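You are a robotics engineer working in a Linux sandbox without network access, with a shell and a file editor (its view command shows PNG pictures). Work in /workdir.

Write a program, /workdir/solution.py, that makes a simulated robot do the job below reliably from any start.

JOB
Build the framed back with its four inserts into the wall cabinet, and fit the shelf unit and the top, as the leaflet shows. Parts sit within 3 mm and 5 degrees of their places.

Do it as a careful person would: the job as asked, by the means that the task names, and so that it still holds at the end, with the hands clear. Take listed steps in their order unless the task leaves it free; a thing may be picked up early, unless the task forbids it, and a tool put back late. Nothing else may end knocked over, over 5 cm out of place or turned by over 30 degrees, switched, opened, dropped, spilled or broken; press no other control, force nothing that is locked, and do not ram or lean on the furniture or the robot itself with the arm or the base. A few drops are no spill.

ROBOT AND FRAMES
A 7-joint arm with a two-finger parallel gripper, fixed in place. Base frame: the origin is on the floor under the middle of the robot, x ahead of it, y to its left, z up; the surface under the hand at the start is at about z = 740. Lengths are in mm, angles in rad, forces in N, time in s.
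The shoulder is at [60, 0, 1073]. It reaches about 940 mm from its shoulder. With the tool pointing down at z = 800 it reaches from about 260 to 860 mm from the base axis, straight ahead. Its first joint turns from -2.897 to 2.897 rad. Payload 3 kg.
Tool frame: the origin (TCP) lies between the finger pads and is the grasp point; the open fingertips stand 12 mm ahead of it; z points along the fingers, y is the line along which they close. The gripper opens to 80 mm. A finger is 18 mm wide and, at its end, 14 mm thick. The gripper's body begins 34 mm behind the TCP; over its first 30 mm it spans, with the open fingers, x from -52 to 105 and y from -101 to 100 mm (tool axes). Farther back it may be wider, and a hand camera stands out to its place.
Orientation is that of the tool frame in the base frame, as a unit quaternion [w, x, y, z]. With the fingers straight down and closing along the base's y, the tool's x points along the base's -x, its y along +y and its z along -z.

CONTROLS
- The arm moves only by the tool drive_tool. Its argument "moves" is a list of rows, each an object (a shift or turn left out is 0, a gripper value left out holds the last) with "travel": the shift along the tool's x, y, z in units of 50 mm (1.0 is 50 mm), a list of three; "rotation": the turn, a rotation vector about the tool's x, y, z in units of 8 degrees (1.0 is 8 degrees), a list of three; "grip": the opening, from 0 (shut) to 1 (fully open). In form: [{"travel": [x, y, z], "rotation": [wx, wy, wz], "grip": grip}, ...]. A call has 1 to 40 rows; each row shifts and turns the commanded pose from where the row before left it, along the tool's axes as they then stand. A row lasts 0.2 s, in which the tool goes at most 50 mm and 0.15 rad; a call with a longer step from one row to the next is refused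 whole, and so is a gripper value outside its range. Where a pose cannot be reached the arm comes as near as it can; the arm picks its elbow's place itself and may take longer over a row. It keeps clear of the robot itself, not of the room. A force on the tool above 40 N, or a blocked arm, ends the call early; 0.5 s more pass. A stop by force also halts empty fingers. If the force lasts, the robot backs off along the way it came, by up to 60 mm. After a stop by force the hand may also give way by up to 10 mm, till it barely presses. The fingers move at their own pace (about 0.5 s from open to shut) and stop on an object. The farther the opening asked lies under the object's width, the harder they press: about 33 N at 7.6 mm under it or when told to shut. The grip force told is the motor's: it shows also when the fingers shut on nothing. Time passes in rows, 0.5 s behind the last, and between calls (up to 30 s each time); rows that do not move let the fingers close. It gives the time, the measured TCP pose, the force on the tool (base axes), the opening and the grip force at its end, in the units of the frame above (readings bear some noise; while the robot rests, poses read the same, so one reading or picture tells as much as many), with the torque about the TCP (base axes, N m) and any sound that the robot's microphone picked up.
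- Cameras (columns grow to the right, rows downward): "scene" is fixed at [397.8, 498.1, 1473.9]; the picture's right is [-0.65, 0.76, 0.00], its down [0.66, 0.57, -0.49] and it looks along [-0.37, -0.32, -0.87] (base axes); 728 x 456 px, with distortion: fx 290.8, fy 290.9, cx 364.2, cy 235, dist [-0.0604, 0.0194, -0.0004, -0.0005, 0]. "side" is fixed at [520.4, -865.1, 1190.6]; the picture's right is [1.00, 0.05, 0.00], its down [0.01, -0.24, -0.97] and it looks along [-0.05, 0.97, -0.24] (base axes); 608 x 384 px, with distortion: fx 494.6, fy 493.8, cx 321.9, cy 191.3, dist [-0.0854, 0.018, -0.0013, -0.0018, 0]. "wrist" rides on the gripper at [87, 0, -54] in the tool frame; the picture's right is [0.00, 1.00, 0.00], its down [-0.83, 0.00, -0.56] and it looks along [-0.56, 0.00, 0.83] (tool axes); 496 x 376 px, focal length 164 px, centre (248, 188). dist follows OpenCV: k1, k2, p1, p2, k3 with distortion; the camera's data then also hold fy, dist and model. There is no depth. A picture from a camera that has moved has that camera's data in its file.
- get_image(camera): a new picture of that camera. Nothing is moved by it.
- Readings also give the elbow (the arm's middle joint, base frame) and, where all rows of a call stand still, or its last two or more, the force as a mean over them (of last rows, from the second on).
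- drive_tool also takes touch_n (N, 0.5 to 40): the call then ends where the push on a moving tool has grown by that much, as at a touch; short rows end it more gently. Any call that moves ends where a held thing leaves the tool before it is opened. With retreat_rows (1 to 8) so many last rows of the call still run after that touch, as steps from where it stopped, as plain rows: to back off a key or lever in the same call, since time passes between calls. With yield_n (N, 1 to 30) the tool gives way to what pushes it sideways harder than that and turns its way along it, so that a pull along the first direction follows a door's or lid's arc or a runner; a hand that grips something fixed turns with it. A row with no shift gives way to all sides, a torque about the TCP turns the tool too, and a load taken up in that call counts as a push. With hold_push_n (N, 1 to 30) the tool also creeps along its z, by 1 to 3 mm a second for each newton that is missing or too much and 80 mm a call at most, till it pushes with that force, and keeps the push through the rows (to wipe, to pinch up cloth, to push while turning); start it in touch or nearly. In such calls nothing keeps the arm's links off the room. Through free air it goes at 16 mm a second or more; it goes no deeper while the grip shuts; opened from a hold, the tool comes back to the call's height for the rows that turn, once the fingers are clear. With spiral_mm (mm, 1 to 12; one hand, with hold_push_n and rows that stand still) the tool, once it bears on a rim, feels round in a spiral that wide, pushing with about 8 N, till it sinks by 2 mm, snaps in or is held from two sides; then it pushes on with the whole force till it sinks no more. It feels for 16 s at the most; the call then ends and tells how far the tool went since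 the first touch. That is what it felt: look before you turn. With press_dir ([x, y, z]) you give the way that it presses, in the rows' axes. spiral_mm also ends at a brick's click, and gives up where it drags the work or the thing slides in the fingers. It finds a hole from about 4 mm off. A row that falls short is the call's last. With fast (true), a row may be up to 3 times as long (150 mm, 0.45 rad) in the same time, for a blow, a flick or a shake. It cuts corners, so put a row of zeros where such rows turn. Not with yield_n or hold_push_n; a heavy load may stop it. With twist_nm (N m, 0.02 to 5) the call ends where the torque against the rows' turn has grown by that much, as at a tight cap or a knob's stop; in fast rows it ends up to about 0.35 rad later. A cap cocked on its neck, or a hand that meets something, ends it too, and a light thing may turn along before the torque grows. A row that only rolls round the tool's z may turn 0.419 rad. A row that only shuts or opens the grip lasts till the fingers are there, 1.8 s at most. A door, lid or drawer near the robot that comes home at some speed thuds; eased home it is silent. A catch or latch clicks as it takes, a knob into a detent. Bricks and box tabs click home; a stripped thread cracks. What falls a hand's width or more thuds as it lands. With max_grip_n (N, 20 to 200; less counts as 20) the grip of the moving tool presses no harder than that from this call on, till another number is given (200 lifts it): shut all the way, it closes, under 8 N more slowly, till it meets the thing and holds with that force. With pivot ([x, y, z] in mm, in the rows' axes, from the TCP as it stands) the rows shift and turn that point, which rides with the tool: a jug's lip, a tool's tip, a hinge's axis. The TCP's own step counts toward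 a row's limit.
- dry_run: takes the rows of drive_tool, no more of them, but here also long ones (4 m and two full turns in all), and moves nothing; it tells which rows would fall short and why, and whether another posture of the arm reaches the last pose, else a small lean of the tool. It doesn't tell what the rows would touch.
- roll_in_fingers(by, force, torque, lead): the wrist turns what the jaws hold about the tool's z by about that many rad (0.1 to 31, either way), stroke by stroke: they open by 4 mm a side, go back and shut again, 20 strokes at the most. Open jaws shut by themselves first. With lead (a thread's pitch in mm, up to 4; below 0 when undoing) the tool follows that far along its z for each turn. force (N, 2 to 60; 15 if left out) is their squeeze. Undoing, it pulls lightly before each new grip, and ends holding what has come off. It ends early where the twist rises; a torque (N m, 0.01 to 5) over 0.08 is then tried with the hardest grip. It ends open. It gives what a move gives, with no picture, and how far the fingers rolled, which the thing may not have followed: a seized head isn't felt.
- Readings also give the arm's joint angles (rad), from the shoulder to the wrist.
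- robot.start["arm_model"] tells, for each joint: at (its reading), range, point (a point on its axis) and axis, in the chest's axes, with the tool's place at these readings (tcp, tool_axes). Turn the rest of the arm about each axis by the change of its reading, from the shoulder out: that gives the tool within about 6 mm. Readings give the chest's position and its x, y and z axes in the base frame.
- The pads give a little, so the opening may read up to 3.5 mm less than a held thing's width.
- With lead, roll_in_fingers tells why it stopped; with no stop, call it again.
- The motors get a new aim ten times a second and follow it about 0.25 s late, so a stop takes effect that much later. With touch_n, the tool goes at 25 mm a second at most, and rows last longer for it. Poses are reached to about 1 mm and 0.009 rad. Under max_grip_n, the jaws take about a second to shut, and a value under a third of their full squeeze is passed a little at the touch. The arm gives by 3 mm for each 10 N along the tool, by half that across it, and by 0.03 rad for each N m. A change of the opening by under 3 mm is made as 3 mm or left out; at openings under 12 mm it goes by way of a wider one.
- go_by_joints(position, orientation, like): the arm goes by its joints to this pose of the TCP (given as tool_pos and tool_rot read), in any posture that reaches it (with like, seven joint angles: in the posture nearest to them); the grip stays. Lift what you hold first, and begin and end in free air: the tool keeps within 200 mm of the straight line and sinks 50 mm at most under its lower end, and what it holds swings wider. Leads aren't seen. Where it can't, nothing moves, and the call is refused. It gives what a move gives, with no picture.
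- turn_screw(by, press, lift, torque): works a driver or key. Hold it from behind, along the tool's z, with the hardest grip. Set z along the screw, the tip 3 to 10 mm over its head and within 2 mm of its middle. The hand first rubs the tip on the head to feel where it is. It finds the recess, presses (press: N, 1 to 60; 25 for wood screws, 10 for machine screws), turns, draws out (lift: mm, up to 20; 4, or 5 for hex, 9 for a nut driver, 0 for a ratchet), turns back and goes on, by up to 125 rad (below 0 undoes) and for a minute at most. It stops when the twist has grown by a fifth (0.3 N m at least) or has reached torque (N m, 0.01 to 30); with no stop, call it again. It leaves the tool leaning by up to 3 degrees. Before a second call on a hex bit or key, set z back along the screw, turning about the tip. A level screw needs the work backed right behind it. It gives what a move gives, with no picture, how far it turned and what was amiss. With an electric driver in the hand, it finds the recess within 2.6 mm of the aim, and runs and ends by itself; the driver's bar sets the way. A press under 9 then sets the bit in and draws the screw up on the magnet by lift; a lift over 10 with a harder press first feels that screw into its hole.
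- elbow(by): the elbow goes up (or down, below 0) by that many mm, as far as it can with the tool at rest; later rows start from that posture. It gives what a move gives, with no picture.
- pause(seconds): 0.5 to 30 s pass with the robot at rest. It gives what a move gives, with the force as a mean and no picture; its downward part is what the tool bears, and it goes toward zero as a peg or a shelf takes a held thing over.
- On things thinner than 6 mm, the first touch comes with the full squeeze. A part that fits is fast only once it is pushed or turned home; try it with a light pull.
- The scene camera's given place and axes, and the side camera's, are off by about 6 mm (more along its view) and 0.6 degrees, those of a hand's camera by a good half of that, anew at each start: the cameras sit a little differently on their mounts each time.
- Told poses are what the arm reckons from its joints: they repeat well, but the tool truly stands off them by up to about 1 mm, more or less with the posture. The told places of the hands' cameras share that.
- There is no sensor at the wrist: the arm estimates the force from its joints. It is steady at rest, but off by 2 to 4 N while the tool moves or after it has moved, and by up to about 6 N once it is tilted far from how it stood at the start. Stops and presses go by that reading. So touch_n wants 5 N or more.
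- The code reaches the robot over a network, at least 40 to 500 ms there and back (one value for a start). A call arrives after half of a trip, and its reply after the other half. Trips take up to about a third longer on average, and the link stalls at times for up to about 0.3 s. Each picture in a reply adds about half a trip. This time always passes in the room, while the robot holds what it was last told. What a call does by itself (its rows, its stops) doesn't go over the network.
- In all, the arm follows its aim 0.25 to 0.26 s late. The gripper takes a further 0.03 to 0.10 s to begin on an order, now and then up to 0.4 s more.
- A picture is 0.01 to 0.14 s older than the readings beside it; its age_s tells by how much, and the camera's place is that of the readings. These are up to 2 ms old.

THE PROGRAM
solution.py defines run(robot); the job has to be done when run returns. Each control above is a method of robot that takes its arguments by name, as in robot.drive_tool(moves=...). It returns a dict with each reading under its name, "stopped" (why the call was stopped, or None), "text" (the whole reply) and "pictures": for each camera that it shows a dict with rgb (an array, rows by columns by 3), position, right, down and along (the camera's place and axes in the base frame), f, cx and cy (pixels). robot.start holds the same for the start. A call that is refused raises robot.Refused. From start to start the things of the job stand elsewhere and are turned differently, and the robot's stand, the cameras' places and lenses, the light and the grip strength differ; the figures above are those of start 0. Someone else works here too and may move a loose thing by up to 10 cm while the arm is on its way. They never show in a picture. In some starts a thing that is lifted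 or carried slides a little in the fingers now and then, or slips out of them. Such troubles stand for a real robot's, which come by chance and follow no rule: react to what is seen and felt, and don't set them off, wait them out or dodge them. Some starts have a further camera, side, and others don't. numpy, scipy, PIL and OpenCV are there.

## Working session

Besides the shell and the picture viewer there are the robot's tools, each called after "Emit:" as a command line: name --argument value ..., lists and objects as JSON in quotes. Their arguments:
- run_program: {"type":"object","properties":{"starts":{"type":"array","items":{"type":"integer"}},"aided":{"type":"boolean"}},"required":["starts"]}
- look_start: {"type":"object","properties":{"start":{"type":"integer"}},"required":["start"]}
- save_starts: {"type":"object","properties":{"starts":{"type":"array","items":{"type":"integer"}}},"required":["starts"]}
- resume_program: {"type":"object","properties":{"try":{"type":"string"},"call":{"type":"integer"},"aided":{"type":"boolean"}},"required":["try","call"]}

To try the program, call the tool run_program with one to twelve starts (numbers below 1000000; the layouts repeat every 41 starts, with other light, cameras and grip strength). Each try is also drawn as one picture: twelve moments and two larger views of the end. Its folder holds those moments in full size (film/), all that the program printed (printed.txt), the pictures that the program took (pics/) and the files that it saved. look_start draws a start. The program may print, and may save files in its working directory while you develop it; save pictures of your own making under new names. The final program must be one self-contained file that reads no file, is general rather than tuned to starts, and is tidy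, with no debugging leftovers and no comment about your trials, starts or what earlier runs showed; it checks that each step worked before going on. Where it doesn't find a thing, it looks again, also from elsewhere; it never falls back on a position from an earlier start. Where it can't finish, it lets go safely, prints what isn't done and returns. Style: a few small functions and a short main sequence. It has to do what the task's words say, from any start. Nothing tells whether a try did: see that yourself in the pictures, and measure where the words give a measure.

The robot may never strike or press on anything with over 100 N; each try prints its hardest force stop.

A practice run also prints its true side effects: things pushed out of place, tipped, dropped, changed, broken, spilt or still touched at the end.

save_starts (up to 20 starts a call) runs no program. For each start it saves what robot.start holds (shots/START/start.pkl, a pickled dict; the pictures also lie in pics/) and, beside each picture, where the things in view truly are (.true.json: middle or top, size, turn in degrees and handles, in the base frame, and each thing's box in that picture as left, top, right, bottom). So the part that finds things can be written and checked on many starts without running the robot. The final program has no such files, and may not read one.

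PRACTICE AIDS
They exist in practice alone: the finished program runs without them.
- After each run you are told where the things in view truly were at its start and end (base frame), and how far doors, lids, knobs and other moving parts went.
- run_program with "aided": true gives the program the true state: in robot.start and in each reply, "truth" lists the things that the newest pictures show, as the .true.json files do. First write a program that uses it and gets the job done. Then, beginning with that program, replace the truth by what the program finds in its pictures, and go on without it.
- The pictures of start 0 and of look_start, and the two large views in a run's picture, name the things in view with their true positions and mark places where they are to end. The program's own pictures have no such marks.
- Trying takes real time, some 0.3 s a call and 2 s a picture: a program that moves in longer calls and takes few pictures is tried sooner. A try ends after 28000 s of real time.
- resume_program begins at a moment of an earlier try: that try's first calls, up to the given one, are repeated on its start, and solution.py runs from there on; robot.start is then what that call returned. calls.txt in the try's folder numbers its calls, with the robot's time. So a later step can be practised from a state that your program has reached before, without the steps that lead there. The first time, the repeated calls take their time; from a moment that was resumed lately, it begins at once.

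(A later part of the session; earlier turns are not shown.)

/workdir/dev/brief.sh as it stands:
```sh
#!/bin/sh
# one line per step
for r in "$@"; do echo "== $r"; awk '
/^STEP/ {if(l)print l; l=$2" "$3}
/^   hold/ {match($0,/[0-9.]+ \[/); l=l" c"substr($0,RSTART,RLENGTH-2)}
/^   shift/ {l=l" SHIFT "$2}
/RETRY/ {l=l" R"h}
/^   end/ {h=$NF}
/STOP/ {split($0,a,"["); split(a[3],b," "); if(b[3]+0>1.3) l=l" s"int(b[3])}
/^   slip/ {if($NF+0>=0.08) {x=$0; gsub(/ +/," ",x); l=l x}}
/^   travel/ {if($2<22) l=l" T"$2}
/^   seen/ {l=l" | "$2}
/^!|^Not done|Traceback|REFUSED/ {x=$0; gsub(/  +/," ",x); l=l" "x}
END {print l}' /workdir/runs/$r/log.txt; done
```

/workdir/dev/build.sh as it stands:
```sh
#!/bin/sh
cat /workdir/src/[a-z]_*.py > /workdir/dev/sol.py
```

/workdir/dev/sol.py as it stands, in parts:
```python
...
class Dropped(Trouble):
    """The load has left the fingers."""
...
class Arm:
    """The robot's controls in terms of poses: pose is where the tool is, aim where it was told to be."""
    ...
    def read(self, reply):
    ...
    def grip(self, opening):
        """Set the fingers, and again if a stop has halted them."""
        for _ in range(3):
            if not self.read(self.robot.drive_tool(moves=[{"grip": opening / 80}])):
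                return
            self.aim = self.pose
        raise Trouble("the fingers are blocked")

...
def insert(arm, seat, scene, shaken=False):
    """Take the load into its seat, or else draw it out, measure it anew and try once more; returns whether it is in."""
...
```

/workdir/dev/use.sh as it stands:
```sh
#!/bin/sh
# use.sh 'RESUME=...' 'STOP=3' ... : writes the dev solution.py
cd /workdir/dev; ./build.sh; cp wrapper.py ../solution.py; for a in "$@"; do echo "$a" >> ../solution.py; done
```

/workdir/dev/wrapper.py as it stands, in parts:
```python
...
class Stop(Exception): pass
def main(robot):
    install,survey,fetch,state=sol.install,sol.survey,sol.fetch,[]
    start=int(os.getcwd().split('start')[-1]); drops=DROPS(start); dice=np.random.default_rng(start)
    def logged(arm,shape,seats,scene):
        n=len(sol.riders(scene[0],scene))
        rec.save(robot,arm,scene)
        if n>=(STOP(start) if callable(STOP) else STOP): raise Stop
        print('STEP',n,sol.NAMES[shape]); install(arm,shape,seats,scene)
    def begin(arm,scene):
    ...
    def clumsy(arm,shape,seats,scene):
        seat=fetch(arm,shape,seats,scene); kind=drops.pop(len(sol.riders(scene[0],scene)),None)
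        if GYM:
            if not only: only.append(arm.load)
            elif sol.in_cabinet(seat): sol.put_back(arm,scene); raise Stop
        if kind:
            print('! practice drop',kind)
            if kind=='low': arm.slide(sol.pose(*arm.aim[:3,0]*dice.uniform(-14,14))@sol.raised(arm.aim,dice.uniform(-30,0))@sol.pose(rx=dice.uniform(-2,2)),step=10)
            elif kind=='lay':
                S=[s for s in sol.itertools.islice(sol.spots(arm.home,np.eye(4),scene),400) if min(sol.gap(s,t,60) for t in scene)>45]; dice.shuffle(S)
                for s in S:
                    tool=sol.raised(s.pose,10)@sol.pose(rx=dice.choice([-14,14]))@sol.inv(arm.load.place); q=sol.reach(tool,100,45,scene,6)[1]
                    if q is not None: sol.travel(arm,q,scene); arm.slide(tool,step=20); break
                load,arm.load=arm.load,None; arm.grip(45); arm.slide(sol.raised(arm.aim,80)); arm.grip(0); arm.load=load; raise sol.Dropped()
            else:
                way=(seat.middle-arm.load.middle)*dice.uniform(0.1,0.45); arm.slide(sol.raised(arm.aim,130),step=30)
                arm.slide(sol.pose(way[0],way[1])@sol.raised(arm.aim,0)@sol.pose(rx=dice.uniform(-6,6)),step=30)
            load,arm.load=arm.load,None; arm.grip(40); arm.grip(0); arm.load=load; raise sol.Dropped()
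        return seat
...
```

```bash
cd /workdir && python3 - <<'E'
p='dev/wrapper.py'; s=open(p).read()
s=s.replace("""        if kind:
            print('! practice drop',kind)
""","""        if kind=='route':
            def let_go():
                del arm.swing,arm.look; print('! practice drop route')
                load,arm.load=arm.load,None; arm.grip(min(80,arm.opening+25)); arm.grip(0); arm.load=load; raise sol.Dropped()
            def swing(q):
                if dice.random()<0.55:
                    sol.Arm.swing(arm,arm.joints+(q-arm.joints)*dice.uniform(0.15,1)); let_go()
                sol.Arm.swing(arm,q)
            arm.swing,arm.look=swing,let_go
        elif kind:
            print('! practice drop',kind)
""")
s=s.replace("def main(robot):","""def mix(start,n=3):
    d=np.random.default_rng(start+7); return {int(k):'low' if d.random()<.55 else 'route' for k in d.choice(13,n,replace=False)}
def main(robot):""")
open(p,'w').write(s)
E
dev/use.sh 'DROPS=mix' && python3 - <<'E'
import sys; sys.path.insert(0,'/workdir')
import solution
for s in (410,411,412,413,415,416,417,418,420,421,422,424): print(s,s%41,solution.mix(s))
E
rm -rf bak/src_run042; cp -r src bak/src_run042; cp dev/sol.py bak/sol_run042.py
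```

```text
410 0 {2: 'low', 1: 'route', 11: 'low'}
411 1 {5: 'low', 3: 'route', 4: 'route'}
412 2 {8: 'low', 11: 'low', 10: 'low'}
413 3 {6: 'low', 9: 'route', 1: 'route'}
415 5 {2: 'low', 7: 'low', 1: 'low'}
416 6 {5: 'low', 6: 'low', 7: 'low'}
417 7 {0: 'route', 8: 'route', 3: 'low'}
418 8 {0: 'route', 1: 'route', 2: 'low'}
420 10 {6: 'route', 10: 'low', 5: 'low'}
421 11 {3: 'low', 12: 'route', 7: 'route'}
422 12 {11: 'route', 6: 'low', 0: 'low'}
424 14 {8: 'route', 0: 'low', 9: 'route'}
```

Emit:
run_program --starts '[410,411,412,413,415,416,417,418,420,421,422,424]'

```text
start 410: the program ran to its end; ended at 1161 s after 659 calls; force stops 0; side effects: wc insert3 on the floor; picture: runs/042_start410/film.png
truly, at the start (base frame, mm): 
truly, at the end (base frame, mm): 
ile [  7.87  15.06  92.    -3.2  110.51 129.11] [-0.  1. -0.]
! practice drop low
! dropped stile at [445.86 529.7  826.76] home [438.67 526.66 745.96]
! stood up stile 0
! dropped insert at [587.82  62.06 866.04] home [587.75  62.29 776.34]
! found again insert [-17.77   0.67   6.54  11.15 -12.48 179.15] [ 0.12 -0.14  0.98]
! measured insert [-17.64   0.57   6.86   7.74   7.17  -0.16] [-0.12  0.14  0.98]
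! dropped insert at [564.95  35.32 914.47] home [552.55  26.5  775.91]
Not done, as the insert is not found. Still to fit: insert, top rail, top.
! end
real 1411 s, waiting 1056 s, 659 calls

start 411: the program ran to its end; ended at 2021 s after 1258 calls; force stops 0; side effects: none; picture: runs/042_start411/film.png
truly, at the start (base frame, mm): wall cabinet carcass middle [329.0, 315.0, 847.0], turned -38.0 degrees; long rail middle [286.0, 548.0, 755.0], turned 48.0 degrees; long rail middle [172.0, 603.0, 755.0], turned 48.0 degrees; tenoned rail middle [219.0, 574.0, 754.0], turned 45.0 degrees; long stile middle [119.0, 617.0, 828.0], turned 135.0 degrees; short muntin middle [42.0, 540.0, 785.0], turned -45.0 degrees; long stile middle [157.0, 655.0, 828.0], turned -45.0 degrees; short muntin middle [81.0, 578.0, 785.0], turned -45.0 degrees; cherry insert middle [588.0, 204.0, 777.0], turned -45.0 degrees; cherry insert middle [553.0, 168.0, 777.0], turned -45.0 degrees; cherry insert middle [518.0, 133.0, 777.0], turned -45.0 degrees; cherry insert middle [482.0, 98.0, 777.0], turned -45.0 degrees; shelf unit middle [733.0, 236.0, 788.0], turned 13.0 degrees; cabinet top board middle [554.0, 486.0, 759.0], turned 83.0 degrees
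truly, at the end (base frame, mm): wall cabinet carcass middle [330.0, 313.0, 847.0], turned -37.0 degrees; long rail middle [303.0, 277.0, 762.0], turned -37.0 degrees; long rail middle [303.0, 277.0, 936.0], turned -37.0 degrees; tenoned rail middle [303.0, 277.0, 849.0], turned -37.0 degrees; long stile middle [408.0, 197.0, 849.0], turned -38.0 degrees; short muntin middle [303.0, 277.0, 806.0], turned -37.0 degrees; long stile middle [197.0, 356.0, 849.0], turned 145.0 degrees; short muntin middle [303.0, 277.0, 892.0], turned -37.0 degrees; cherry insert middle [354.0, 238.0, 891.0], turned 143.0 degrees; cherry insert middle [250.0, 316.0, 805.0], turned -37.0 degrees; cherry insert middle [355.0, 238.0, 805.0], turned 143.0 degrees; cherry insert middle [251.0, 316.0, 891.0], turned -37.0 degrees; shelf unit middle [387.0, 278.0, 798.0], turned -37.0 degrees; cabinet top board middle [330.0, 314.0, 964.0], turned -37.0 degrees
 -22.89  19.44  89.46  65.26  47.42] [-0.02  0.96 -0.27]
! stood up muntin 0
! rake insert [449.31 490.1  753.3 ] [-0. -0. -1.] [-35.88   2.95   0.  ] False
! stood up insert 3
! found again insert [   1.46    6.96   -0.33    0.42    0.08 -172.06] [-0.99  0.14 -0.  ]
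! measured insert [  -0.44    6.94   -0.1    -0.04    0.04 -172.26] [-0.99  0.13  0.  ]
! stood up insert 0
! found again insert [  37.49    2.55   61.65  107.47  -15.78 -132.88] [-0.95  0.23  0.21]
! measured insert [ 0.26 -0.54 -0.54 -4.43  0.08  0.13] [-0.   -0.08  1.  ]
! withdraw
! end
real 2425 s, waiting 1948 s, 1258 calls

start 412: the program ran to its end; ended at 2163 s after 1328 calls; force stops 0; side effects: none; picture: runs/042_start412/film.png
truly, at the start (base frame, mm): 
truly, at the end (base frame, mm): wall cabinet carcass middle [539.0, 396.0, 847.0], turned -47.0 degrees; long rail middle [506.0, 365.0, 762.0], turned -47.0 degrees; long rail middle [506.0, 365.0, 936.0], turned 133.0 degrees; tenoned rail middle [506.0, 365.0, 849.0], turned 133.0 degrees; long stile middle [415.0, 462.0, 849.0], turned 134.0 degrees; short muntin middle [506.0, 365.0, 892.0], turned 132.0 degrees; long stile middle [596.0, 269.0, 849.0], turned -49.0 degrees; short muntin middle [506.0, 365.0, 806.0], turned -46.0 degrees; cherry insert middle [461.0, 413.0, 805.0], turned -47.0 degrees; cherry insert middle [551.0, 317.0, 805.0], turned 133.0 degrees; cherry insert middle [461.0, 413.0, 891.0], turned 133.0 degrees; cherry insert middle [551.0, 317.0, 891.0], turned 133.0 degrees; shelf unit middle [590.0, 351.0, 798.0], turned -47.0 degrees; cabinet top board middle [540.0, 396.0, 964.0], turned -47.0 degrees; split insert middle [919.0, 393.0, 742.0], turned -45.0 degrees
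rt [   0.86    7.86    3.26   -5.71   -0.74 -173.11] [-0.99  0.12  0.06]
! measured insert [   0.34    6.87   -0.74   -0.      0.15 -172.04] [-0.99  0.14 -0.  ]
! stood up insert 0
! practice drop low
! dropped insert at [650.61 139.73 858.64] home [658.24 132.72 779.33]
! found again insert [  -3.84    2.07    5.08   -8.06   15.17 -178.68] [ 0.09 -0.17  0.98]
! measured insert [-4.39 -0.67  5.58  7.05  6.16  0.5 ] [-0.11  0.12  0.99]
! withdraw
! put back
! practice drop low
! dropped top rail at [378.36 658.3  817.92] home [376.11 655.26 757.12]
! end
real 2420 s, waiting 1927 s, 1328 calls

start 413: the program ran to its end; ended at 2223 s after 1193 calls; force stops 0; side effects: none; picture: runs/042_start413/film.png
truly, at the start (base frame, mm): 
truly, at the end (base frame, mm): wall cabinet carcass middle [460.0, 240.0, 847.0], turned -49.0 degrees; long rail middle [425.0, 210.0, 762.0], turned 131.0 degrees; long rail middle [425.0, 210.0, 936.0], turned -49.0 degrees; tenoned rail middle [425.0, 210.0, 849.0], turned 131.0 degrees; long stile middle [338.0, 310.0, 849.0], turned 132.0 degrees; short muntin middle [425.0, 210.0, 892.0], turned -49.0 degrees; long stile middle [511.0, 110.0, 849.0], turned -51.0 degrees; short muntin middle [425.0, 210.0, 806.0], turned -49.0 degrees; cherry insert middle [468.0, 160.0, 805.0], turned -49.0 degrees; cherry insert middle [383.0, 259.0, 805.0], turned -49.0 degrees; cherry insert middle [382.0, 259.0, 891.0], turned 131.0 degrees; cherry insert middle [467.0, 161.0, 891.0], turned 131.0 degrees; shelf unit middle [508.0, 193.0, 798.0], turned -49.0 degrees; cabinet top board middle [460.0, 240.0, 964.0], turned -49.0 degrees; split insert middle [849.0, 252.0, 742.0], turned -45.0 degrees
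7.23 776.33]
! found again insert [-118.04  -19.95   51.03   85.85   30.22   30.4 ] [-0.  1. -0.]
! measured insert [-117.82  -19.69   50.71   85.8    30.3    30.52] [-0.  1.  0.]
! stood up insert 2
! found again insert [ -0.95   1.84  69.96 179.57  -3.45   1.21] [-1.    0.04 -0.01]
! measured insert [  0.01   1.78  69.59   3.58 179.23  -0.65] [ 1.   -0.04 -0.01]
! stood up insert 0
! found again insert [ 1.28  2.06  0.3  -1.04 -1.45  0.27] [ 0.03 -0.02  1.  ]
! measured insert [   0.11   -0.45   -0.91    0.25   -4.87 -179.55] [-0.    0.05  1.  ]
! end
real 2379 s, waiting 1910 s, 1193 calls

start 415: the program ran to its end; ended at 1299 s after 827 calls; force stops 1, the hardest at 40 N; side effects: none; picture: runs/042_start415/film.png
truly, at the start (base frame, mm): 
truly, at the end (base frame, mm): wall cabinet carcass middle [335.0, 407.0, 847.0], turned 136.0 degrees; long rail middle [367.0, 441.0, 762.0], turned 136.0 degrees; long rail middle [367.0, 440.0, 936.0], turned 136.0 degrees; tenoned rail middle [368.0, 441.0, 849.0], turned -44.0 degrees; long stile middle [463.0, 349.0, 849.0], turned -43.0 degrees; short muntin middle [368.0, 440.0, 892.0], turned 136.0 degrees; long stile middle [272.0, 532.0, 849.0], turned 135.0 degrees; short muntin middle [368.0, 440.0, 806.0], turned 137.0 degrees; cherry insert middle [415.0, 395.0, 891.0], turned 136.0 degrees; cherry insert middle [321.0, 485.0, 891.0], turned -44.0 degrees; cherry insert middle [414.0, 395.0, 805.0], turned 136.0 degrees; cherry insert middle [321.0, 486.0, 805.0], turned -44.0 degrees; shelf unit middle [283.0, 450.0, 798.0], turned 136.0 degrees; cabinet top board middle [335.0, 408.0, 964.0], turned 136.0 degrees
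-0.06]
! measured stile [ -5.54   8.2   16.38 -82.91  25.41   3.73] [-0.33 -0.94  0.06]
! practice drop low
! dropped stile at [ 63.05 743.43 833.4 ] home [ 64.33 744.19 747.2 ]
! found again stile [  -6.13   -1.    165.57 -178.99   -9.57   -8.49] [-0.11  0.99 -0.01]
! measured stile [   9.7     1.88    0.77    9.1    -0.01 -179.28] [ 0.01  1.   -0.  ]
! stood up stile 0
! practice drop low
! dropped shelf unit at [650.02 276.17 875.82] home [644.24 279.13 787.03]
! found again shelf unit [ 57.83 -11.81   3.31   0.09  -0.55  24.37] [0.01 0.   1.  ]
! end
real 1644 s, waiting 1248 s, 827 calls

start 416: the program ran to its end; ended at 1316 s after 742 calls; force stops 0; side effects: none; picture: runs/042_start416/film.png
truly, at the start (base frame, mm): 
truly, at the end (base frame, mm): wall cabinet carcass middle [431.0, 418.0, 847.0], turned 115.0 degrees; long rail middle [472.0, 438.0, 762.0], turned -65.0 degrees; long rail middle [473.0, 438.0, 936.0], turned -65.0 degrees; tenoned rail middle [472.0, 438.0, 849.0], turned 115.0 degrees; long stile middle [529.0, 319.0, 849.0], turned -65.0 degrees; short muntin middle [472.0, 438.0, 892.0], turned -65.0 degrees; long stile middle [416.0, 557.0, 849.0], turned 114.0 degrees; short muntin middle [472.0, 438.0, 806.0], turned 115.0 degrees; cherry insert middle [444.0, 497.0, 805.0], turned -64.0 degrees; cherry insert middle [500.0, 379.0, 805.0], turned 115.0 degrees; cherry insert middle [444.0, 497.0, 891.0], turned -65.0 degrees; cherry insert middle [500.0, 379.0, 891.0], turned 115.0 degrees; shelf unit middle [396.0, 476.0, 798.0], turned 115.0 degrees; cabinet top board middle [431.0, 418.0, 964.0], turned 115.0 degrees
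! practice drop low
! dropped insert at [613.7  248.82 851.09] home [623.55 238.84 777.24]
! found again insert [  21.91    0.8     7.8     9.41  -11.34 -179.36] [-0.1   0.13  0.99]
! measured insert [  24.09    0.08    7.29   12.19  -11.88 -178.86] [-0.14  0.13  0.98]
! practice drop low
! dropped middle rail at [316.67 653.13 818.36] home [317.99 654.67 754.43]
! practice drop low
! dropped shelf unit at [772.   330.48 870.48] home [771.6  329.1  788.02]
! found again shelf unit [ 5.48 -3.41  0.09  0.05  0.04 19.52] [0. 0. 1.]
! end
real 1639 s, waiting 1288 s, 742 calls

start 417: the program ran to its end; ended at 275 s after 110 calls; force stops 0; side effects: wc rail low on the floor; picture: runs/042_start417/film.png
truly, at the start (base frame, mm): 
truly, at the end (base frame, mm): 
! practice drop route
! dropped bottom rail at [ 344.8   481.47 1165.01] home [295.5  524.29 756.26]
! found again bottom rail [124.65 286.85  37.06  48.18  94.57  95.14] [ 0.  1. -0.]
! measured bottom rail [123.88 288.17  37.06  48.42  94.38  94.91] [ 0.  1. -0.]
Not done, as the hand cannot get at the bottom rail. Still to fit: bottom rail, stile, stile, muntin, insert, insert, middle rail, shelf unit, muntin, insert, insert, top rail, top.
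! end
real 469 s, waiting 152 s, 110 calls

start 418: the program ran to its end; ended at 1654 s after 977 calls; force stops 0; side effects: none; picture: runs/042_start418/film.png
truly, at the start (base frame, mm): 
truly, at the end (base frame, mm): wall cabinet carcass middle [385.0, 295.0, 847.0], turned -46.0 degrees; long rail middle [352.0, 263.0, 762.0], turned -46.0 degrees; long rail middle [352.0, 263.0, 936.0], turned -46.0 degrees; tenoned rail middle [352.0, 263.0, 849.0], turned 134.0 degrees; long stile middle [260.0, 358.0, 849.0], turned 136.0 degrees; short muntin middle [352.0, 263.0, 892.0], turned -46.0 degrees; long stile middle [444.0, 168.0, 849.0], turned -47.0 degrees; short muntin middle [352.0, 263.0, 806.0], turned -45.0 degrees; cherry insert middle [307.0, 310.0, 805.0], turned -46.0 degrees; cherry insert middle [398.0, 217.0, 805.0], turned 134.0 degrees; cherry insert middle [307.0, 310.0, 891.0], turned -46.0 degrees; cherry insert middle [398.0, 216.0, 891.0], turned 134.0 degrees; shelf unit middle [437.0, 251.0, 798.0], turned -46.0 degrees; cabinet top board middle [385.0, 295.0, 964.0], turned -46.0 degrees; split insert middle [778.0, 322.0, 742.0], turned -45.0 degrees
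.05  -0.09] [-0.    1.    0.01]
! found again stile [  -2.37  167.62    1.67  -17.62  118.52 -118.01] [ 0. -1. -0.]
! measured stile [  45.65    9.1     0.95   18.2  -118.43 -118.55] [-0.01  1.   -0.  ]
! practice drop low
! dropped stile at [273.87 674.46 840.92] home [269.89 667.49 746.92]
! stood up stile 0
! stood up top rail 3
! found again top rail [-141.92 -160.11   -6.72   14.56    3.2    90.11] [ 0.   -0.98  0.2 ]
! measured top rail [-140.31 -160.01   -7.49    5.8     5.49  -89.88] [ 0.  1. -0.]
! stood up top rail 3
! stood up top rail 0
! end
real 1910 s, waiting 1516 s, 977 calls

start 420: the program ran to its end; ended at 2167 s after 1096 calls; force stops 0; side effects: none; picture: runs/042_start420/film.png
truly, at the start (base frame, mm): wall cabinet carcass middle [380.0, 365.0, 847.0], turned -50.0 degrees; long rail middle [276.0, 543.0, 755.0], turned 41.0 degrees; long rail middle [189.0, 603.0, 755.0], turned 47.0 degrees; tenoned rail middle [247.0, 585.0, 754.0], turned 40.0 degrees; long stile middle [119.0, 617.0, 828.0], turned 135.0 degrees; short muntin middle [42.0, 540.0, 785.0], turned -45.0 degrees; long stile middle [157.0, 655.0, 828.0], turned -45.0 degrees; short muntin middle [81.0, 578.0, 785.0], turned -45.0 degrees; cherry insert middle [588.0, 204.0, 777.0], turned -45.0 degrees; cherry insert middle [553.0, 168.0, 777.0], turned -45.0 degrees; cherry insert middle [518.0, 133.0, 777.0], turned -45.0 degrees; cherry insert middle [482.0, 98.0, 777.0], turned -45.0 degrees; shelf unit middle [770.0, 213.0, 788.0], turned -152.0 degrees; cabinet top board middle [560.0, 522.0, 759.0], turned -29.0 degrees; scrap tray middle [635.0, 48.0, 751.0], turned -45.0 degrees
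truly, at the end (base frame, mm): wall cabinet carcass middle [369.0, 373.0, 847.0], turned -53.0 degrees; long rail middle [333.0, 345.0, 762.0], turned -53.0 degrees; long rail middle [189.0, 603.0, 755.0], turned 47.0 degrees; tenoned rail middle [247.0, 585.0, 754.0], turned 40.0 degrees; long stile middle [253.0, 450.0, 849.0], turned 129.0 degrees; short muntin middle [42.0, 540.0, 785.0], turned -45.0 degrees; long stile middle [413.0, 240.0, 849.0], turned -53.0 degrees; short muntin middle [333.0, 345.0, 806.0], turned -52.0 degrees; cherry insert middle [293.0, 397.0, 805.0], turned -53.0 degrees; cherry insert middle [582.0, 168.0, 757.0], turned -45.0 degrees; cherry insert middle [506.0, 111.0, 775.0], turned -44.0 degrees; cherry insert middle [479.0, 95.0, 777.0], turned -45.0 degrees; shelf unit middle [770.0, 213.0, 788.0], turned -152.0 degrees; cabinet top board middle [560.0, 522.0, 759.0], turned -29.0 degrees; scrap tray middle [635.0, 48.0, 751.0], turned -45.0 degrees; split insert middle [742.0, 358.0, 742.0], turned -45.0 degrees
gain insert [ -0.22  -1.24  69.23   0.01 179.91   0.37] [0. 1. 0.]
! measured insert [ 0.52  0.21 -5.46  0.01 -0.33  0.03] [0. 1. 0.]
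! found again insert [ -2.15  -1.44  71.1    0.   177.1    0.3 ] [-0.  1. -0.]
! measured insert [-0.04 -0.55 -0.38  0.07  0.06  0.1 ] [0. 1. 0.]
! found again insert [ -0.28  -1.35  68.92   0.16 179.86   0.17] [0. 1. 0.]
! measured insert [ 0.24 -0.57 -0.15  0.01 -0.02 -0.05] [0. 1. 0.]
Not done, as the insert cannot be picked up. Still to fit: insert, middle rail, shelf unit, muntin, insert, insert, top rail, top.
! end
real 2055 s, waiting 1447 s, 1096 calls

start 421: the program ran to its end; ended at 1165 s after 741 calls; force stops 0; side effects: none; picture: runs/042_start421/film.png
truly, at the start (base frame, mm): wall cabinet carcass middle [354.0, 329.0, 847.0], turned 128.0 degrees; long rail middle [286.0, 578.0, 755.0], turned 42.0 degrees; long rail middle [220.0, 609.0, 755.0], turned 46.0 degrees; tenoned rail middle [253.0, 600.0, 754.0], turned 45.0 degrees; long stile middle [154.0, 652.0, 828.0], turned 135.0 degrees; short muntin middle [78.0, 576.0, 785.0], turned -45.0 degrees; long stile middle [192.0, 690.0, 828.0], turned -45.0 degrees; short muntin middle [116.0, 614.0, 785.0], turned -45.0 degrees; cherry insert middle [624.0, 239.0, 777.0], turned -45.0 degrees; cherry insert middle [588.0, 204.0, 777.0], turned -45.0 degrees; cherry insert middle [553.0, 168.0, 777.0], turned -45.0 degrees; cherry insert middle [518.0, 133.0, 777.0], turned -45.0 degrees; shelf unit middle [796.0, 311.0, 788.0], turned -26.0 degrees; cabinet top board middle [594.0, 480.0, 759.0], turned -116.0 degrees
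truly, at the end (base frame, mm): wall cabinet carcass middle [355.0, 329.0, 847.0], turned 128.0 degrees; long rail middle [391.0, 358.0, 762.0], turned -52.0 degrees; long rail middle [391.0, 358.0, 936.0], turned 128.0 degrees; tenoned rail middle [391.0, 358.0, 849.0], turned -52.0 degrees; long stile middle [309.0, 461.0, 849.0], turned 129.0 degrees; short muntin middle [391.0, 358.0, 892.0], turned 128.0 degrees; long stile middle [473.0, 255.0, 849.0], turned -52.0 degrees; short muntin middle [392.0, 358.0, 806.0], turned 128.0 degrees; cherry insert middle [432.0, 307.0, 805.0], turned 128.0 degrees; cherry insert middle [351.0, 409.0, 805.0], turned 129.0 degrees; cherry insert middle [351.0, 409.0, 891.0], turned -52.0 degrees; cherry insert middle [432.0, 307.0, 891.0], turned 128.0 degrees; shelf unit middle [309.0, 379.0, 798.0], turned 128.0 degrees; cabinet top board middle [25.0, 184.0, 101.0], turned 17.0 degrees
[ 2.16 -1.22 16.39 76.77 37.69 61.79] [0.2  0.97 0.17]
! measured muntin [ 2.24 -2.   15.13 71.8  44.83 52.55] [0.   0.99 0.16]
! stood up muntin 0
! practice drop route
! dropped shelf unit at [642.5  419.83 993.22] home [795.94 311.58 788.  ]
! found again shelf unit [ 1.7  -3.34 54.74  0.72  4.95  2.29] [-0.09  0.    1.  ]
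! measured shelf unit [ 1.63 -3.44 54.58  0.76  5.    2.23] [-0.09  0.    1.  ]
! practice drop route
! dropped top at [ 354.29  285.57 1120.93] home [593.73 480.72 758.89]
Not done, as the top is not found. Still to fit: top.
! end
real 1548 s, waiting 1149 s, 741 calls

start 422: the program ran to its end; ended at 724 s after 383 calls; force stops 0; side effects: wc rail low on the floor; picture: runs/042_start422/film.png
truly, at the start (base frame, mm): 
truly, at the end (base frame, mm): wall cabinet carcass middle [375.0, 348.0, 847.0], turned -40.0 degrees; long rail middle [-151.0, 708.0, 6.0], turned 100.0 degrees; long rail middle [211.0, 608.0, 755.0], turned 45.0 degrees; tenoned rail middle [210.0, 572.0, 746.0], turned 45.0 degrees; long stile middle [119.0, 616.0, 828.0], turned 135.0 degrees; short muntin middle [42.0, 540.0, 785.0], turned -45.0 degrees; long stile middle [157.0, 655.0, 828.0], turned -45.0 degrees; short muntin middle [81.0, 578.0, 785.0], turned -45.0 degrees; cherry insert middle [588.0, 204.0, 777.0], turned -45.0 degrees; cherry insert middle [553.0, 168.0, 777.0], turned -45.0 degrees; cherry insert middle [518.0, 133.0, 777.0], turned -45.0 degrees; cherry insert middle [482.0, 98.0, 777.0], turned -45.0 degrees; shelf unit middle [679.0, 244.0, 788.0], turned -59.0 degrees; cabinet top board middle [523.0, 504.0, 759.0], turned -46.0 degrees
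  0.99  0.02]
! dropped bottom rail at [ 144.92  721.55 1155.72] home [148.43 721.86 744.57]
! found again bottom rail [  5.35   0.76 175.5  146.34  -3.3   99.62] [ 0.   -1.   -0.07]
! measured bottom rail [ 32.97  -2.16 164.57 -98.63   9.43 144.82] [ 0.   -0.99  0.14]
! rake bottom rail [161.57 837.07 771.09] [ 0.45  0.33 -0.83] [-29.21 -21.04   0.  ] True
! stood up bottom rail 3
Not done, as the bottom rail is not found. Still to fit: bottom rail, stile, stile, muntin, insert, insert, middle rail, shelf unit, muntin, insert, insert, top rail, top.
! end
real 822 s, waiting 477 s, 383 calls

start 424: the program ran to its end; ended at 994 s after 594 calls; force stops 1, the hardest at 40 N; side effects: none; picture: runs/042_start424/film.png
truly, at the start (base frame, mm): wall cabinet carcass middle [375.0, 443.0, 847.0], turned 110.0 degrees; long rail middle [252.0, 633.0, 755.0], turned 44.0 degrees; long rail middle [205.0, 701.0, 755.0], turned 49.0 degrees; tenoned rail middle [192.0, 628.0, 754.0], turned -135.0 degrees; long stile middle [154.0, 723.0, 828.0], turned 135.0 degrees; short muntin middle [78.0, 646.0, 785.0], turned -45.0 degrees; long stile middle [192.0, 761.0, 828.0], turned -45.0 degrees; short muntin middle [116.0, 684.0, 785.0], turned -45.0 degrees; cherry insert middle [624.0, 310.0, 777.0], turned -45.0 degrees; cherry insert middle [588.0, 274.0, 777.0], turned -45.0 degrees; cherry insert middle [553.0, 239.0, 777.0], turned -45.0 degrees; cherry insert middle [518.0, 204.0, 777.0], turned -45.0 degrees; shelf unit middle [750.0, 328.0, 788.0], turned 47.0 degrees; cabinet top board middle [539.0, 568.0, 759.0], turned -45.0 degrees; scrap tray middle [670.0, 154.0, 751.0], turned -45.0 degrees
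truly, at the end (base frame, mm): wall cabinet carcass middle [374.0, 442.0, 847.0], turned 110.0 degrees; long rail middle [417.0, 458.0, 762.0], turned -70.0 degrees; long rail middle [205.0, 701.0, 755.0], turned 49.0 degrees; tenoned rail middle [417.0, 457.0, 849.0], turned 110.0 degrees; long stile middle [463.0, 334.0, 849.0], turned -69.0 degrees; short muntin middle [417.0, 457.0, 892.0], turned -70.0 degrees; long stile middle [371.0, 582.0, 849.0], turned 108.0 degrees; short muntin middle [417.0, 457.0, 806.0], turned -70.0 degrees; cherry insert middle [394.0, 520.0, 805.0], turned 110.0 degrees; cherry insert middle [440.0, 396.0, 805.0], turned 110.0 degrees; cherry insert middle [553.0, 239.0, 777.0], turned -45.0 degrees; cherry insert middle [518.0, 204.0, 777.0], turned -45.0 degrees; shelf unit middle [345.0, 502.0, 798.0], turned 110.0 degrees; cabinet top board middle [539.0, 568.0, 759.0], turned -45.0 degrees
8.01   0.68   0.1   -0.04   2.88] [-0. -0.  1.]
! dropped shelf unit at [780.93 272.7  815.43] home [781.28 273.39 787.44]
! practice drop route
! dropped muntin at [ 416.63  458.07 1040.18] home [ 77.3  646.38 784.98]
! found again muntin [128.23 359.24  47.49  81.88 -44.84 -44.9 ] [-0.  1.  0.]
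! measured muntin [131.13 357.89  47.39  81.28 -46.34 -46.42] [-0.  1.  0.]
! found again muntin [-122.8     9.17  460.36   69.49   59.49   76.07] [ 0.99 -0.11 -0.04]
Not done, as the muntin is not found. Still to fit: muntin, insert, insert, top rail, top.
! end
real 1218 s, waiting 861 s, 594 calls
```

```bash
cd /workdir; for s in 410 417 420 421 422 424; do dev/brief.sh 042_start$s | sed 's/\[[^]]*\] \[[^]]*\]/../g' | cut -c1-1100; done; grep -n "force on the tool \(was\|went\|rose\|above\)\|40 N" runs/042_start415/log.txt runs/042_start424/log.txt | cut -c1-220
```

```text
== 042_start410
0 bottom c11.2 | 0.90
1 stile c4.1 ! practice drop route ! dropped stile at [353.94 463.1 933.52] home [228.34 583.55 827.32] ! found again stile .. ! measured stile .. c3.1 | 0.57
2 stile c13.1 ! practice drop low ! dropped stile at [445.86 529.7 826.76] home [438.67 526.66 745.96] c7.4 ! stood up stile 0 c3.1 | 0.52
3 muntin c2.5 | 0.63
4 insert c8.5 | 0.70
5 insert c5.7 | 0.47
6 middle c4.9 | 0.96
7 shelf c0.0 | 0.91
8 muntin c0.0 | 0.68
9 insert c3.3 ! dropped insert at [587.82 62.06 866.04] home [587.75 62.29 776.34] ! found again insert .. ! measured insert .. c1.7 slip [0.75 0.6 ] 0.46 0.44 +0.20 slip [ 0.25 -1.4 ] 0.43 0.81 +0.12 | 0.43
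10 insert c2.2 ! dropped insert at [564.95 35.32 914.47] home [552.55 26.5 775.91] Not done, as the insert is not found. Still to fit: insert, top rail, top. ! end
== 042_start417
0 bottom SHIFT bottom c8.6 ! practice drop route ! dropped bottom rail at [ 344.8 481.47 1165.01] home [295.5 524.29 756.26] ! found again bottom rail .. ! measured bottom rail .. Not done, as the hand cannot get at the bottom rail. Still to fit: bottom rail, stile, stile, muntin, insert, insert, middle rail, shelf unit, muntin, insert, insert, top rail, top. ! end
== 042_start420
0 bottom SHIFT bottom c7.3 | 0.82
1 stile c5.9 | 0.30 | 0.78
2 stile c3.1 | 0.37
3 muntin c2.5 | 0.55
4 insert c3.3 slip [0.5 3.2] 0.55 0.56 +0.21 R151.6 slip [0. 3.2] 0.56 0.61 +0.28 R151.2 slip [0.5 2.8] 0.46 0.59 +0.19 R151.7 s149 slip [-0.25 1.6 ] 0.43 0.65 +0.10 R151.5 ! withdraw slip [0. 3.8] 0.44 0.57 +0.22 R150.9 slip [0.5 2.8] 0.59 0.56 +0.37 R150.7 slip [0.25 2.2 ] 0.55 0.55 +0.16 R150.8 s74 R74.4 s74 R74.2 s4 | 0.57
5 insert c1.5 ! dropped insert at [552.61 168.91 866.69] home [553.08 168.85 776.76] ! found again insert .. ! found again insert .. ! found again insert .. ! measured insert .. c1.5 ! found again insert .. ! found again insert .. ! found again insert .. ! measured insert .. c9.3 ! found again insert .. ! measured insert .. c8.8 ! found again insert .. ! measured insert .. c9.7 ! found again insert .. ! measured insert .. c4.1 ! practice drop low ! dropped insert at [521.38 125.53 866.88] home [515.63 130.57 777.87] ! found again insert .. ! found again insert .. ! found again insert .. ! found again insert .. ! found again insert .. ! measured insert .. ! found again insert .. ! measured insert .. ! found again insert .. ! found again insert .. ! rake insert .. [34.81 9.17 0. ] True ! found again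 insert .. ! measured insert .. SHIFT insert ! found again insert .. ! measured insert .. SHIFT insert ! found again insert .. ! measured insert .. SHIFT insert ! found again insert .. ! measured insert .. SHIFT insert ! found again insert .. ! measured insert .. SHIFT insert ! found again i
== 042_start421
0 bottom c7.1 R3.8 | 0.91
1 stile c5.4 | 0.77
2 stile c3.1 | 0.82
3 muntin c2.5 ! practice drop low ! dropped muntin at [109.21 619.3 848.79] home [115.67 614.02 785.09] ! found again muntin .. ! measured muntin .. c6.1 ! stood up muntin 0 c2.5 | 0.41
4 insert c3.2 | 0.57
5 insert c5.3 | 0.43
6 middle c13.9 | 0.95
7 shelf c0.0 ! practice drop route ! dropped shelf unit at [642.5 419.83 993.22] home [795.94 311.58 788. ] ! found again shelf unit .. ! measured shelf unit .. c0.0 | 0.90
8 muntin c0.0 | 0.69
9 insert c3.3 | 0.63
10 insert c3.0 | 0.73
11 top c2.8 R12.3 R11.4 | 0.97
12 top c0.6 ! practice drop route ! dropped top at [ 354.29 285.57 1120.93] home [593.73 480.72 758.89] Not done, as the top is not found. Still to fit: top. ! end
== 042_start422
0 bottom c12.2 ! practice drop low ! dropped bottom rail at [264.88 537.84 835.84] home [267.31 539.75 754.86] ! found again bottom rail .. ! measured bottom rail .. ! found again middle rail .. ! measured middle rail .. SHIFT bottom c6.6 ! stood up bottom rail 3 c0.8 ! found again bottom rail .. ! measured bottom rail .. SHIFT bottom c10.6 ! dropped bottom rail at [ 144.92 721.55 1155.72] home [148.43 721.86 744.57] ! found again bottom rail .. ! measured bottom rail .. ! rake bottom rail .. [-29.21 -21.04 0. ] True SHIFT bottom c9.0 ! stood up bottom rail 3 c2.5 Not done, as the bottom rail is not found. Still to fit: bottom rail, stile, stile, muntin, insert, insert, middle rail, shelf unit, muntin, insert, insert,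 top rail, top. ! end
== 042_start424
0 bottom c11.3 ! practice drop low ! dropped bottom rail at [256.18 638.52 822.19] home [251.54 633.54 754.3 ] SHIFT bottom c6.6 | 0.91
1 stile c8.9 | 0.67
2 stile c7.2 | 0.60
3 muntin c2.5 | 0.60
4 insert c4.9 | 0.51
5 insert c5.7 ! dropped insert at [588.38 274.78 867.13] home [588.17 274.56 776.95] ! found again insert .. ! measured insert .. c7.8 slip [0.75 0.8 ] 0.68 0.62 +0.21 | 0.70
6 middle c10.0 | 0.95
7 shelf c0.0 ! found again shelf unit .. c0.0 ! dropped shelf unit at [780.93 272.7 815.43] home [781.28 273.39 787.44] c0.0 | 0.88
8 muntin c0.0 ! practice drop route ! dropped muntin at [ 416.63 458.07 1040.18] home [ 77.3 646.38 784.98] ! found again muntin .. ! measured muntin .. ! found again muntin .. Not done, as the muntin is not found. Still to fit: muntin, insert, insert, top rail, top. ! end
```

```bash
cd /workdir && awk '/^STEP 5/{f=1} f' runs/042_start420/log.txt | grep -v '#.*w=[0-9.]* $' | grep -v "travel\|^    insert\|crack" | tr -s ' ' | awk '/picture/{printf "%s ",$1; next} {print}' | cut -c1-200 | head -120
```

```text
STEP 5 insert
 hold insert 1.5 [ -15. 0. -46. -0. -0. -180.] [0. 0. 0. 0. 0. 0.]
#345  watch [('top', 0.68), ('shelf unit', 0.9)]
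 far fit 0.76 [ 0.32 -0.1 -0.16 -0.01 -0.04 -0.12]
#348  near fit 0.61 [-0.25 0.01 -0.19 -0. 0. 0.09]
 gripped 4.4 [ 0.38 -0.05 -0.15 0.16 0.16 -0.05]
 #352 drive t=605.4 p=[563.5, 158.0, 878.3] F=[-1.1, 0.9, -1.0] T=[0.08, -0.11, -0.12] w=0.0 stopped in row 2: the held thing left the tool; the commande
! dropped insert at [552.61 168.91 866.69] home [553.08 168.85 776.76]
#356 #359 #362  watch [('carcass', 0.62), ('top', 0.75), ('shelf unit', 0.86)]
! found again insert [ 9.17 -42.31 11.9 0.18 127.06 127.32] [0. 1. 0.]
#366 #370 #373 #378 #382 #385 #388  watch [('carcass', 0.64), ('top', 0.76), ('shelf unit', 0.85)]
! found again insert [ 9.33 -42.28 10.88 0.29 127.01 127.34] [0. 1. 0.]
#392 #397 #400 #405 #410 #413 #416  watch [('carcass', 0.65), ('top', 0.76), ('shelf unit', 0.85), ('middle rail', 0.67), ('top rail', 0.82)]
! found again insert [ 9.49 -42.25 10.77 0.31 127.03 127.35] [0. 1. 0.]
#420 #425 #428 #433 ! measured insert [ 9.67 -42.73 12.11 0.18 127.04 127.48] [0. 1. 0.]
 hold insert 1.5 [ -15. 0. -46. -0. -0. -180.] [0. 0. 0. 0. 0. 0.]
#439  watch [('top', 0.65), ('insert', 0.38)]
 far fit 0.36 [ 0.2 0.72 -0.68 -0.05 0.01 0.07]
#443 #446 #449  watch [('carcass', 0.62), ('top', 0.72), ('shelf unit', 0.87), ('insert', 0.44)]
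! found again insert [ 9.41 77.22 12.73 90.18 -0.2 -0.2 ] [-0. 1. 0.]
#453 #457 #460 #465 ! found again insert [ 0.05 0.25 68.95 0.12 179.88 0.1 ] [-0. 1. 0.]
#470 #474 #477 #482 #486 #489 #492  watch [('carcass', 0.63), ('top', 0.74), ('shelf unit', 0.85), ('insert', 0.39)]
! found again insert [ 9.4 8.63 11.91 -0.08 -127.08 -127.48] [ 0. 1. -0.]
#496 #500 #503 #508 ! measured insert [ 5.19 8.41 13.8 -0.11 126.91 127.51] [-0. 1. 0.]
 hold insert 9.3 [ 49.5 13.74 -34.5 -39.46 -102.8 102.8 ] [0. 0. 0. 0. 0. 0.]
#514  watch [('carcass', 0.63), ('top', 0.57), ('insert', 0.48)]
 far fit 0.48 [-3.26 -0.06 -0.09 0. -0.26 -0. ]
#518 #521 #524  watch [('carcass', 0.68), ('top', 0.75), ('shelf unit', 0.87), ('insert', 0.47)]
! found again insert [-0.06 -1.16 0.03 0.09 0.07 0.11] [0. 1. 0.]
#528 #532 #535 #540 ! measured insert [ 4.3 1.11 69.46 -0.1 -179.71 -0.04] [ 0. 1. -0.]
 hold insert 8.8 [-49.5 13.74 -34.5 85.58 32.85 32.85] [0. 0. 0. 0. 0. 0.]
#546  watch [('carcass', 0.66), ('top', 0.61), ('insert', 0.5)]
 far fit 0.50 [ 3.43 -0.08 0.07 -0. -0.09 0. ]
#550 #553 #556  watch [('carcass', 0.7), ('top', 0.75), ('shelf unit', 0.87), ('insert', 0.38)]
! found again insert [ 0.06 -1.21 68.94 -0.24 -179.94 0.1 ] [0. 1. 0.]
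#560 #564 #567 #572 ! measured insert [-4.75 0.96 -0.33 0.02 0.18 -0.01] [ 0. 1. -0.]
 hold insert 9.7 [-49.5 13.74 -34.5 85.58 32.85 32.85] [0. 0. 0. 0. 0. 0.]
#578  watch [('carcass', 0.64), ('top', 0.56), ('insert', 0.5)]
 far fit 0.50 [ 3.55 -0.06 -0.06 -0.01 -0.17 0.01]
#582 #585 #588  watch [('carcass', 0.71), ('top', 0.76), ('shelf unit', 0.87), ('insert', 0.81)]
! found again insert [-10.56 -12.22 72.24 1.6 113.9 138.27] [ 0.02 -0.19 0.98]
#592 #596 #599 #603 ! measured insert [ -9.43 -13.05 75.28 -0.31 -117.75 -135.93] [-0. -0.14 0.99]
 hold insert 4.1 [ 15. 0. -46. 0. 0. 0.] [0. 0. 0. 0. 0. 0.]
#608  watch [('top', 0.71), ('shelf unit', 0.87), ('insert', 0.55), ('insert', 0.38)]
 far fit 0.55 [ 0.22 -0.4 0.04 -0.02 0.03 -0.24]
#611  near fit 0.66 [-0.52 -0.23 0.66 -0.03 0. 0.05]
 gripped 4.4 [ 0.61 0.51 0.2 -0.23 0.01 -0.15]
! practice drop low
! dropped insert at [521.38 125.53 866.88] home [515.63 130.57 777.87]
#622 #625 #628  watch [('carcass', 0.58), ('top', 0.72), ('shelf unit', 0.87), ('insert', 0.46)]
! found again insert [-4.45 -8.83 10.6 98.35 -0.9 -0.86] [ 0. 1. -0.]
#632 #636 #639 #644 ! found again insert [ 0.46 1.85 -0.28 0.05 -0.14 -0.18] [ 0. 1. -0.]
#649 #653 #656 #661 #665 #668 #671  watch [('carcass', 0.62), ('top', 0.75), ('shelf unit', 0.86), ('insert', 0.38)]
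! found again insert [-3.3 -8.35 10.36 98.35 -0.49 -0.36] [ 0. 1. -0.]
#675 #679 #682 #687 ! found again insert [ 0.45 1.51 -0.24 0.05 -0.11 -0.17] [ 0. 1. -0.]
#692 #696 #699 #704 #709 #712 #715  watch [('carcass', 0.62), ('top', 0.75), ('shelf unit', 0.86), ('middle rail', 0.77), ('top rail', 0.86), ('insert', 0.36)]
! found again insert [-3.51 -8.31 10.43 98.35 -0.55 -0.42] [ 0. 1. -0.]
#719 #723 #726 #731 ! measured insert [-3.75 -7.84 10.97 98.35 -0.69 -0.51] [ 0. 1. -0.]
! found again insert [ -1.77 1.1 -5.56 2.8 169.26 58.67] [0.03 0.79 0.62]
#736 #740 #743 #747 ! measured insert [ -1.57 2.3 -5.48 2. 169.37 59.5 ] [0.02 0.78 0.62]
#750 #753 #756  watch [('carcass', 0.67), ('top', 0.74), ('shelf unit', 0.88), ('insert', 0.89)]
! found again insert [ 0.08 0.26 -0.03 -0.01 -0.11 -0.09] [0. 1. 0.]
#760 #764 #767 #772 #776 #779 #782  watch [('carcass', 0.67), ('top', 0.76), ('shelf unit', 0.86), ('insert', 0.86)]
! found again insert [ 0.14 0.88 69.1 -0.17 -179.95 0.01] [-0. 1. -0.]
#786 #790 #793 #798 #803 #806 #809  watch [('carcass', 0.68), ('top', 0.76), ('shelf unit', 0.85), ('middle rail', 0.66), ('top rail', 0.84), ('insert', 0.87)]
! rake insert [591.06 120.07 770.66] [-0.22 0.22 -0.95] [34.81 9.17 0. ] True
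#817 #820 #823  watch [('carcass', 0.71), ('top', 0.74), ('shelf unit', 0.88), ('insert', 0.72)]
! found again insert [ 0.8 2.13 74.52 -0.28 -179.39 -0.02] [0. 1. 0.]
#827 #831 #834 #839 ! measured insert [ 0.8 3.48 -0.05 -0.1 -0.01 -0.1 ] [0. 1. 0.]
 shift insert 9.9 [ -0. 13.15 -34.5 -20.53 -116.4 116.4 ] [0. 0. 0. 0. 0. 0.] [ 84.56 -15.7 113.2 0.09 -25. -0.09] None
#845  watch [('carcass', 0.71), ('shelf unit', 0.83), ('insert', 0.48)]
 far fit 0.48 [-0.09 0.18 5.08 0.02 0.6 0. ]
#849 #852 #855  watch [('carcass', 0.66), ('top', 0.76), ('shelf unit', 0.88), ('insert', 0.74)]
! found again insert [ 0.16 -1.52 74.51 -0.15 -179.57 -0.15] [0. 1. 0.]
#859 #863 #866 #871 ! measured insert [ 0.21 -0.36 -0.06 0.04 0.04 0.02] [0. 1. 0.]
 shift insert 9.8 [ -0. 13.15 -34.5 -20.53 -116.4 116.4 ] [0. 0. 0. 0. 0. 0.] [ 84.56 -15.61 113.22 0.03 -25. -0.09] None
#877  watch [('carcass', 0.72), ('shelf unit', 0.81), ('insert', 0.46)]
 far fit 0.46 [ 0.12 0.31 -0.24 0.01 -0.1 -0.02]
#881 #884 #887  watch [('carcass', 0.7), ('top', 0.76), ('shelf unit', 0.88), ('insert', 0.73)]
! found again insert [ 0.24 -2.69 74.84 -1.13 -179.68 -4.83] [0.01 1. 0.05]
#891 #895 #898 #903 ! measured insert [ 0.28 -0.44 -0.1 -0.05 0.05 -0.01] [0. 1. 0.]
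 shift insert 9.8 [ -0. 13.15 -34.5 -20.53 -116.4 116.4 ] [0. 0. 0. 0. 0. 0.] [ 84.56 -15.65 113.21 0.06 -25. -0.08] None
#909  watch [('carcass', 0.69), ('shelf unit', 0.83), ('insert', 0.46)]
 far fit 0.46 [ 0.74 0.23 -0.06 0.02 -0.04 -0.02]
#913 #916 #919  watch [('carcass', 0.67), ('top', 0.76), ('shelf unit', 0.88), ('insert', 0.74)]
! found again insert [-0.49 -1.53 5.7 0.06 0.62 -0.07] [-0. 1. -0.]
#923 #927 #930 #935 ! measured insert [ 0.4 -0.55 -0.1 -0.09 -0.02 -0.02] [0. 1. 0.]
 shift insert 10.5 [ -0. 13.15 -34.5 -20.53 -116.4 116.4 ] [0. 0. 0. 0. 0. 0.] [ 84.57 -15.53 113.2 0.13 -25. -0.06] None
#941  watch [('carcass', 0.68), ('shelf unit', 0.81), ('insert', 0.47)]
 far fit 0.48 [ 0.28 0.14 -0.04 0.02 -0.11 -0.01]
#945 #948 #951  watch [('carcass', 0.66), ('top', 0.75), ('shelf unit', 0.88), ('insert', 0.75)]
! found again insert [ -0.26 -1.01 69.27 0.07 179.76 0.18] [0. 1. 0.]
#955 #959 #962 #967 ! measured insert [ 0.86 0.47 -5.37 0.05 -0.55 0.01] [0. 1. 0.]
 shift insert 9.9 [ -0. 13.15 -34.5 -20.53 -116.4 116.4 ] [0. 0. 0. 0. 0. 0.] [ 84.57 -15.52 113.22 0.04 -25. -0.05] None
#973  watch [('carcass', 0.68), ('shelf unit', 0.81), ('insert', 0.49)]
 far fit 0.50 [ 0.52 0.14 0.05 0. -0.05 -0.02]
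#977 #980 #983  watch [('carcass', 0.69), ('top', 0.75), ('shelf unit', 0.88), ('insert', 0.74)]
! found again insert [-0.02 -1.09 0.35 0.05 -0.19 -0.04] [-0. 1. -0.]
#987 #991 #994 #999 ! measured insert [ 0.62 -0.07 -5.33 -0.22 -0.52 -0.02] [0. 1. 0.]
 shift insert 10.7 [ -0. 13.15 -34.5 -20.53 -116.4 116.4 ] [0. 0. 0. 0. 0. 0.] [ 84.58 -15.69 113.16 0.25 -25. -0.06] None
#1005  watch [('carcass', 0.74), ('shelf unit', 0.82), ('insert', 0.49)]
 far fit 0.49 [ 0.89 0.25 -0.05 0.02 -0.16 -0.02]
#1009 #1012 #1015  watch [('carcass', 0.69), ('top', 0.77), ('shelf unit', 0.88), ('insert', 0.73)]
! found again insert [ -0.22 -1.24 69.23 0.01 179.91 0.37] [0. 1. 0.]
#1019 #1023 #1026 #1031 ! measured insert [ 0.52 0.21 -5.46 0.01 -0.33 0.03] [0. 1. 0.]
 shift insert 10.2 [ -0. 13.15 -34.5 -20.53 -116.4 116.4 ] [0. 0. 0. 0. 0. 0.] [ 84.57 -15.77 113.17 0.21 -25. -0.07] None
#1037  watch [('carcass', 0.74), ('shelf unit', 0.81), ('insert', 0.49)]
 far fit 0.49 [ 0.56 0.25 -0.14 0.01 -0.04 -0.02]
#1041 #1044 #1047  watch [('carcass', 0.65), ('top', 0.77), ('shelf unit', 0.87), ('insert', 0.76)]
! found again insert [ -2.15 -1.44 71.1 0. 177.1 0.3 ] [-0. 1. -0.]
#1051 #1055 #1058 #1063 ! measured insert [-0.04 -0.55 -0.38 0.07 0.06 0.1 ] [0. 1. 0.]
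 shift insert 10.3 [ -0. 13.15 -34.5 -20.53 -116.4 116.4 ] [0. 0. 0. 0. 0. 0.] [ 84.55 -15.67 113.2 0.1 -25. -0.13] None
#1069  watch [('carcass', 0.73), ('shelf unit', 0.82), ('insert', 0.45)]
 far fit 0.45 [ 0.91 0.5 -0.02 0.02 -0.22 -0.03]
#1073 #1076 #1079  watch [('carcass', 0.67), ('top', 0.74), ('shelf unit', 0.87), ('insert', 0.71)]
! found again insert [ -0.28 -1.35 68.92 0.16 179.86 0.17] [0. 1. 0.]
#1083 #1087 #1090 #1095 ! measured insert [ 0.24 -0.57 -0.15 0.01 -0.02 -0.05] [0. 1. 0.]
Not done, as the insert cannot be picked up. Still to fit: insert, middle rail, shelf unit, muntin, insert, insert, top rail, top.
== state 1096
! end
```

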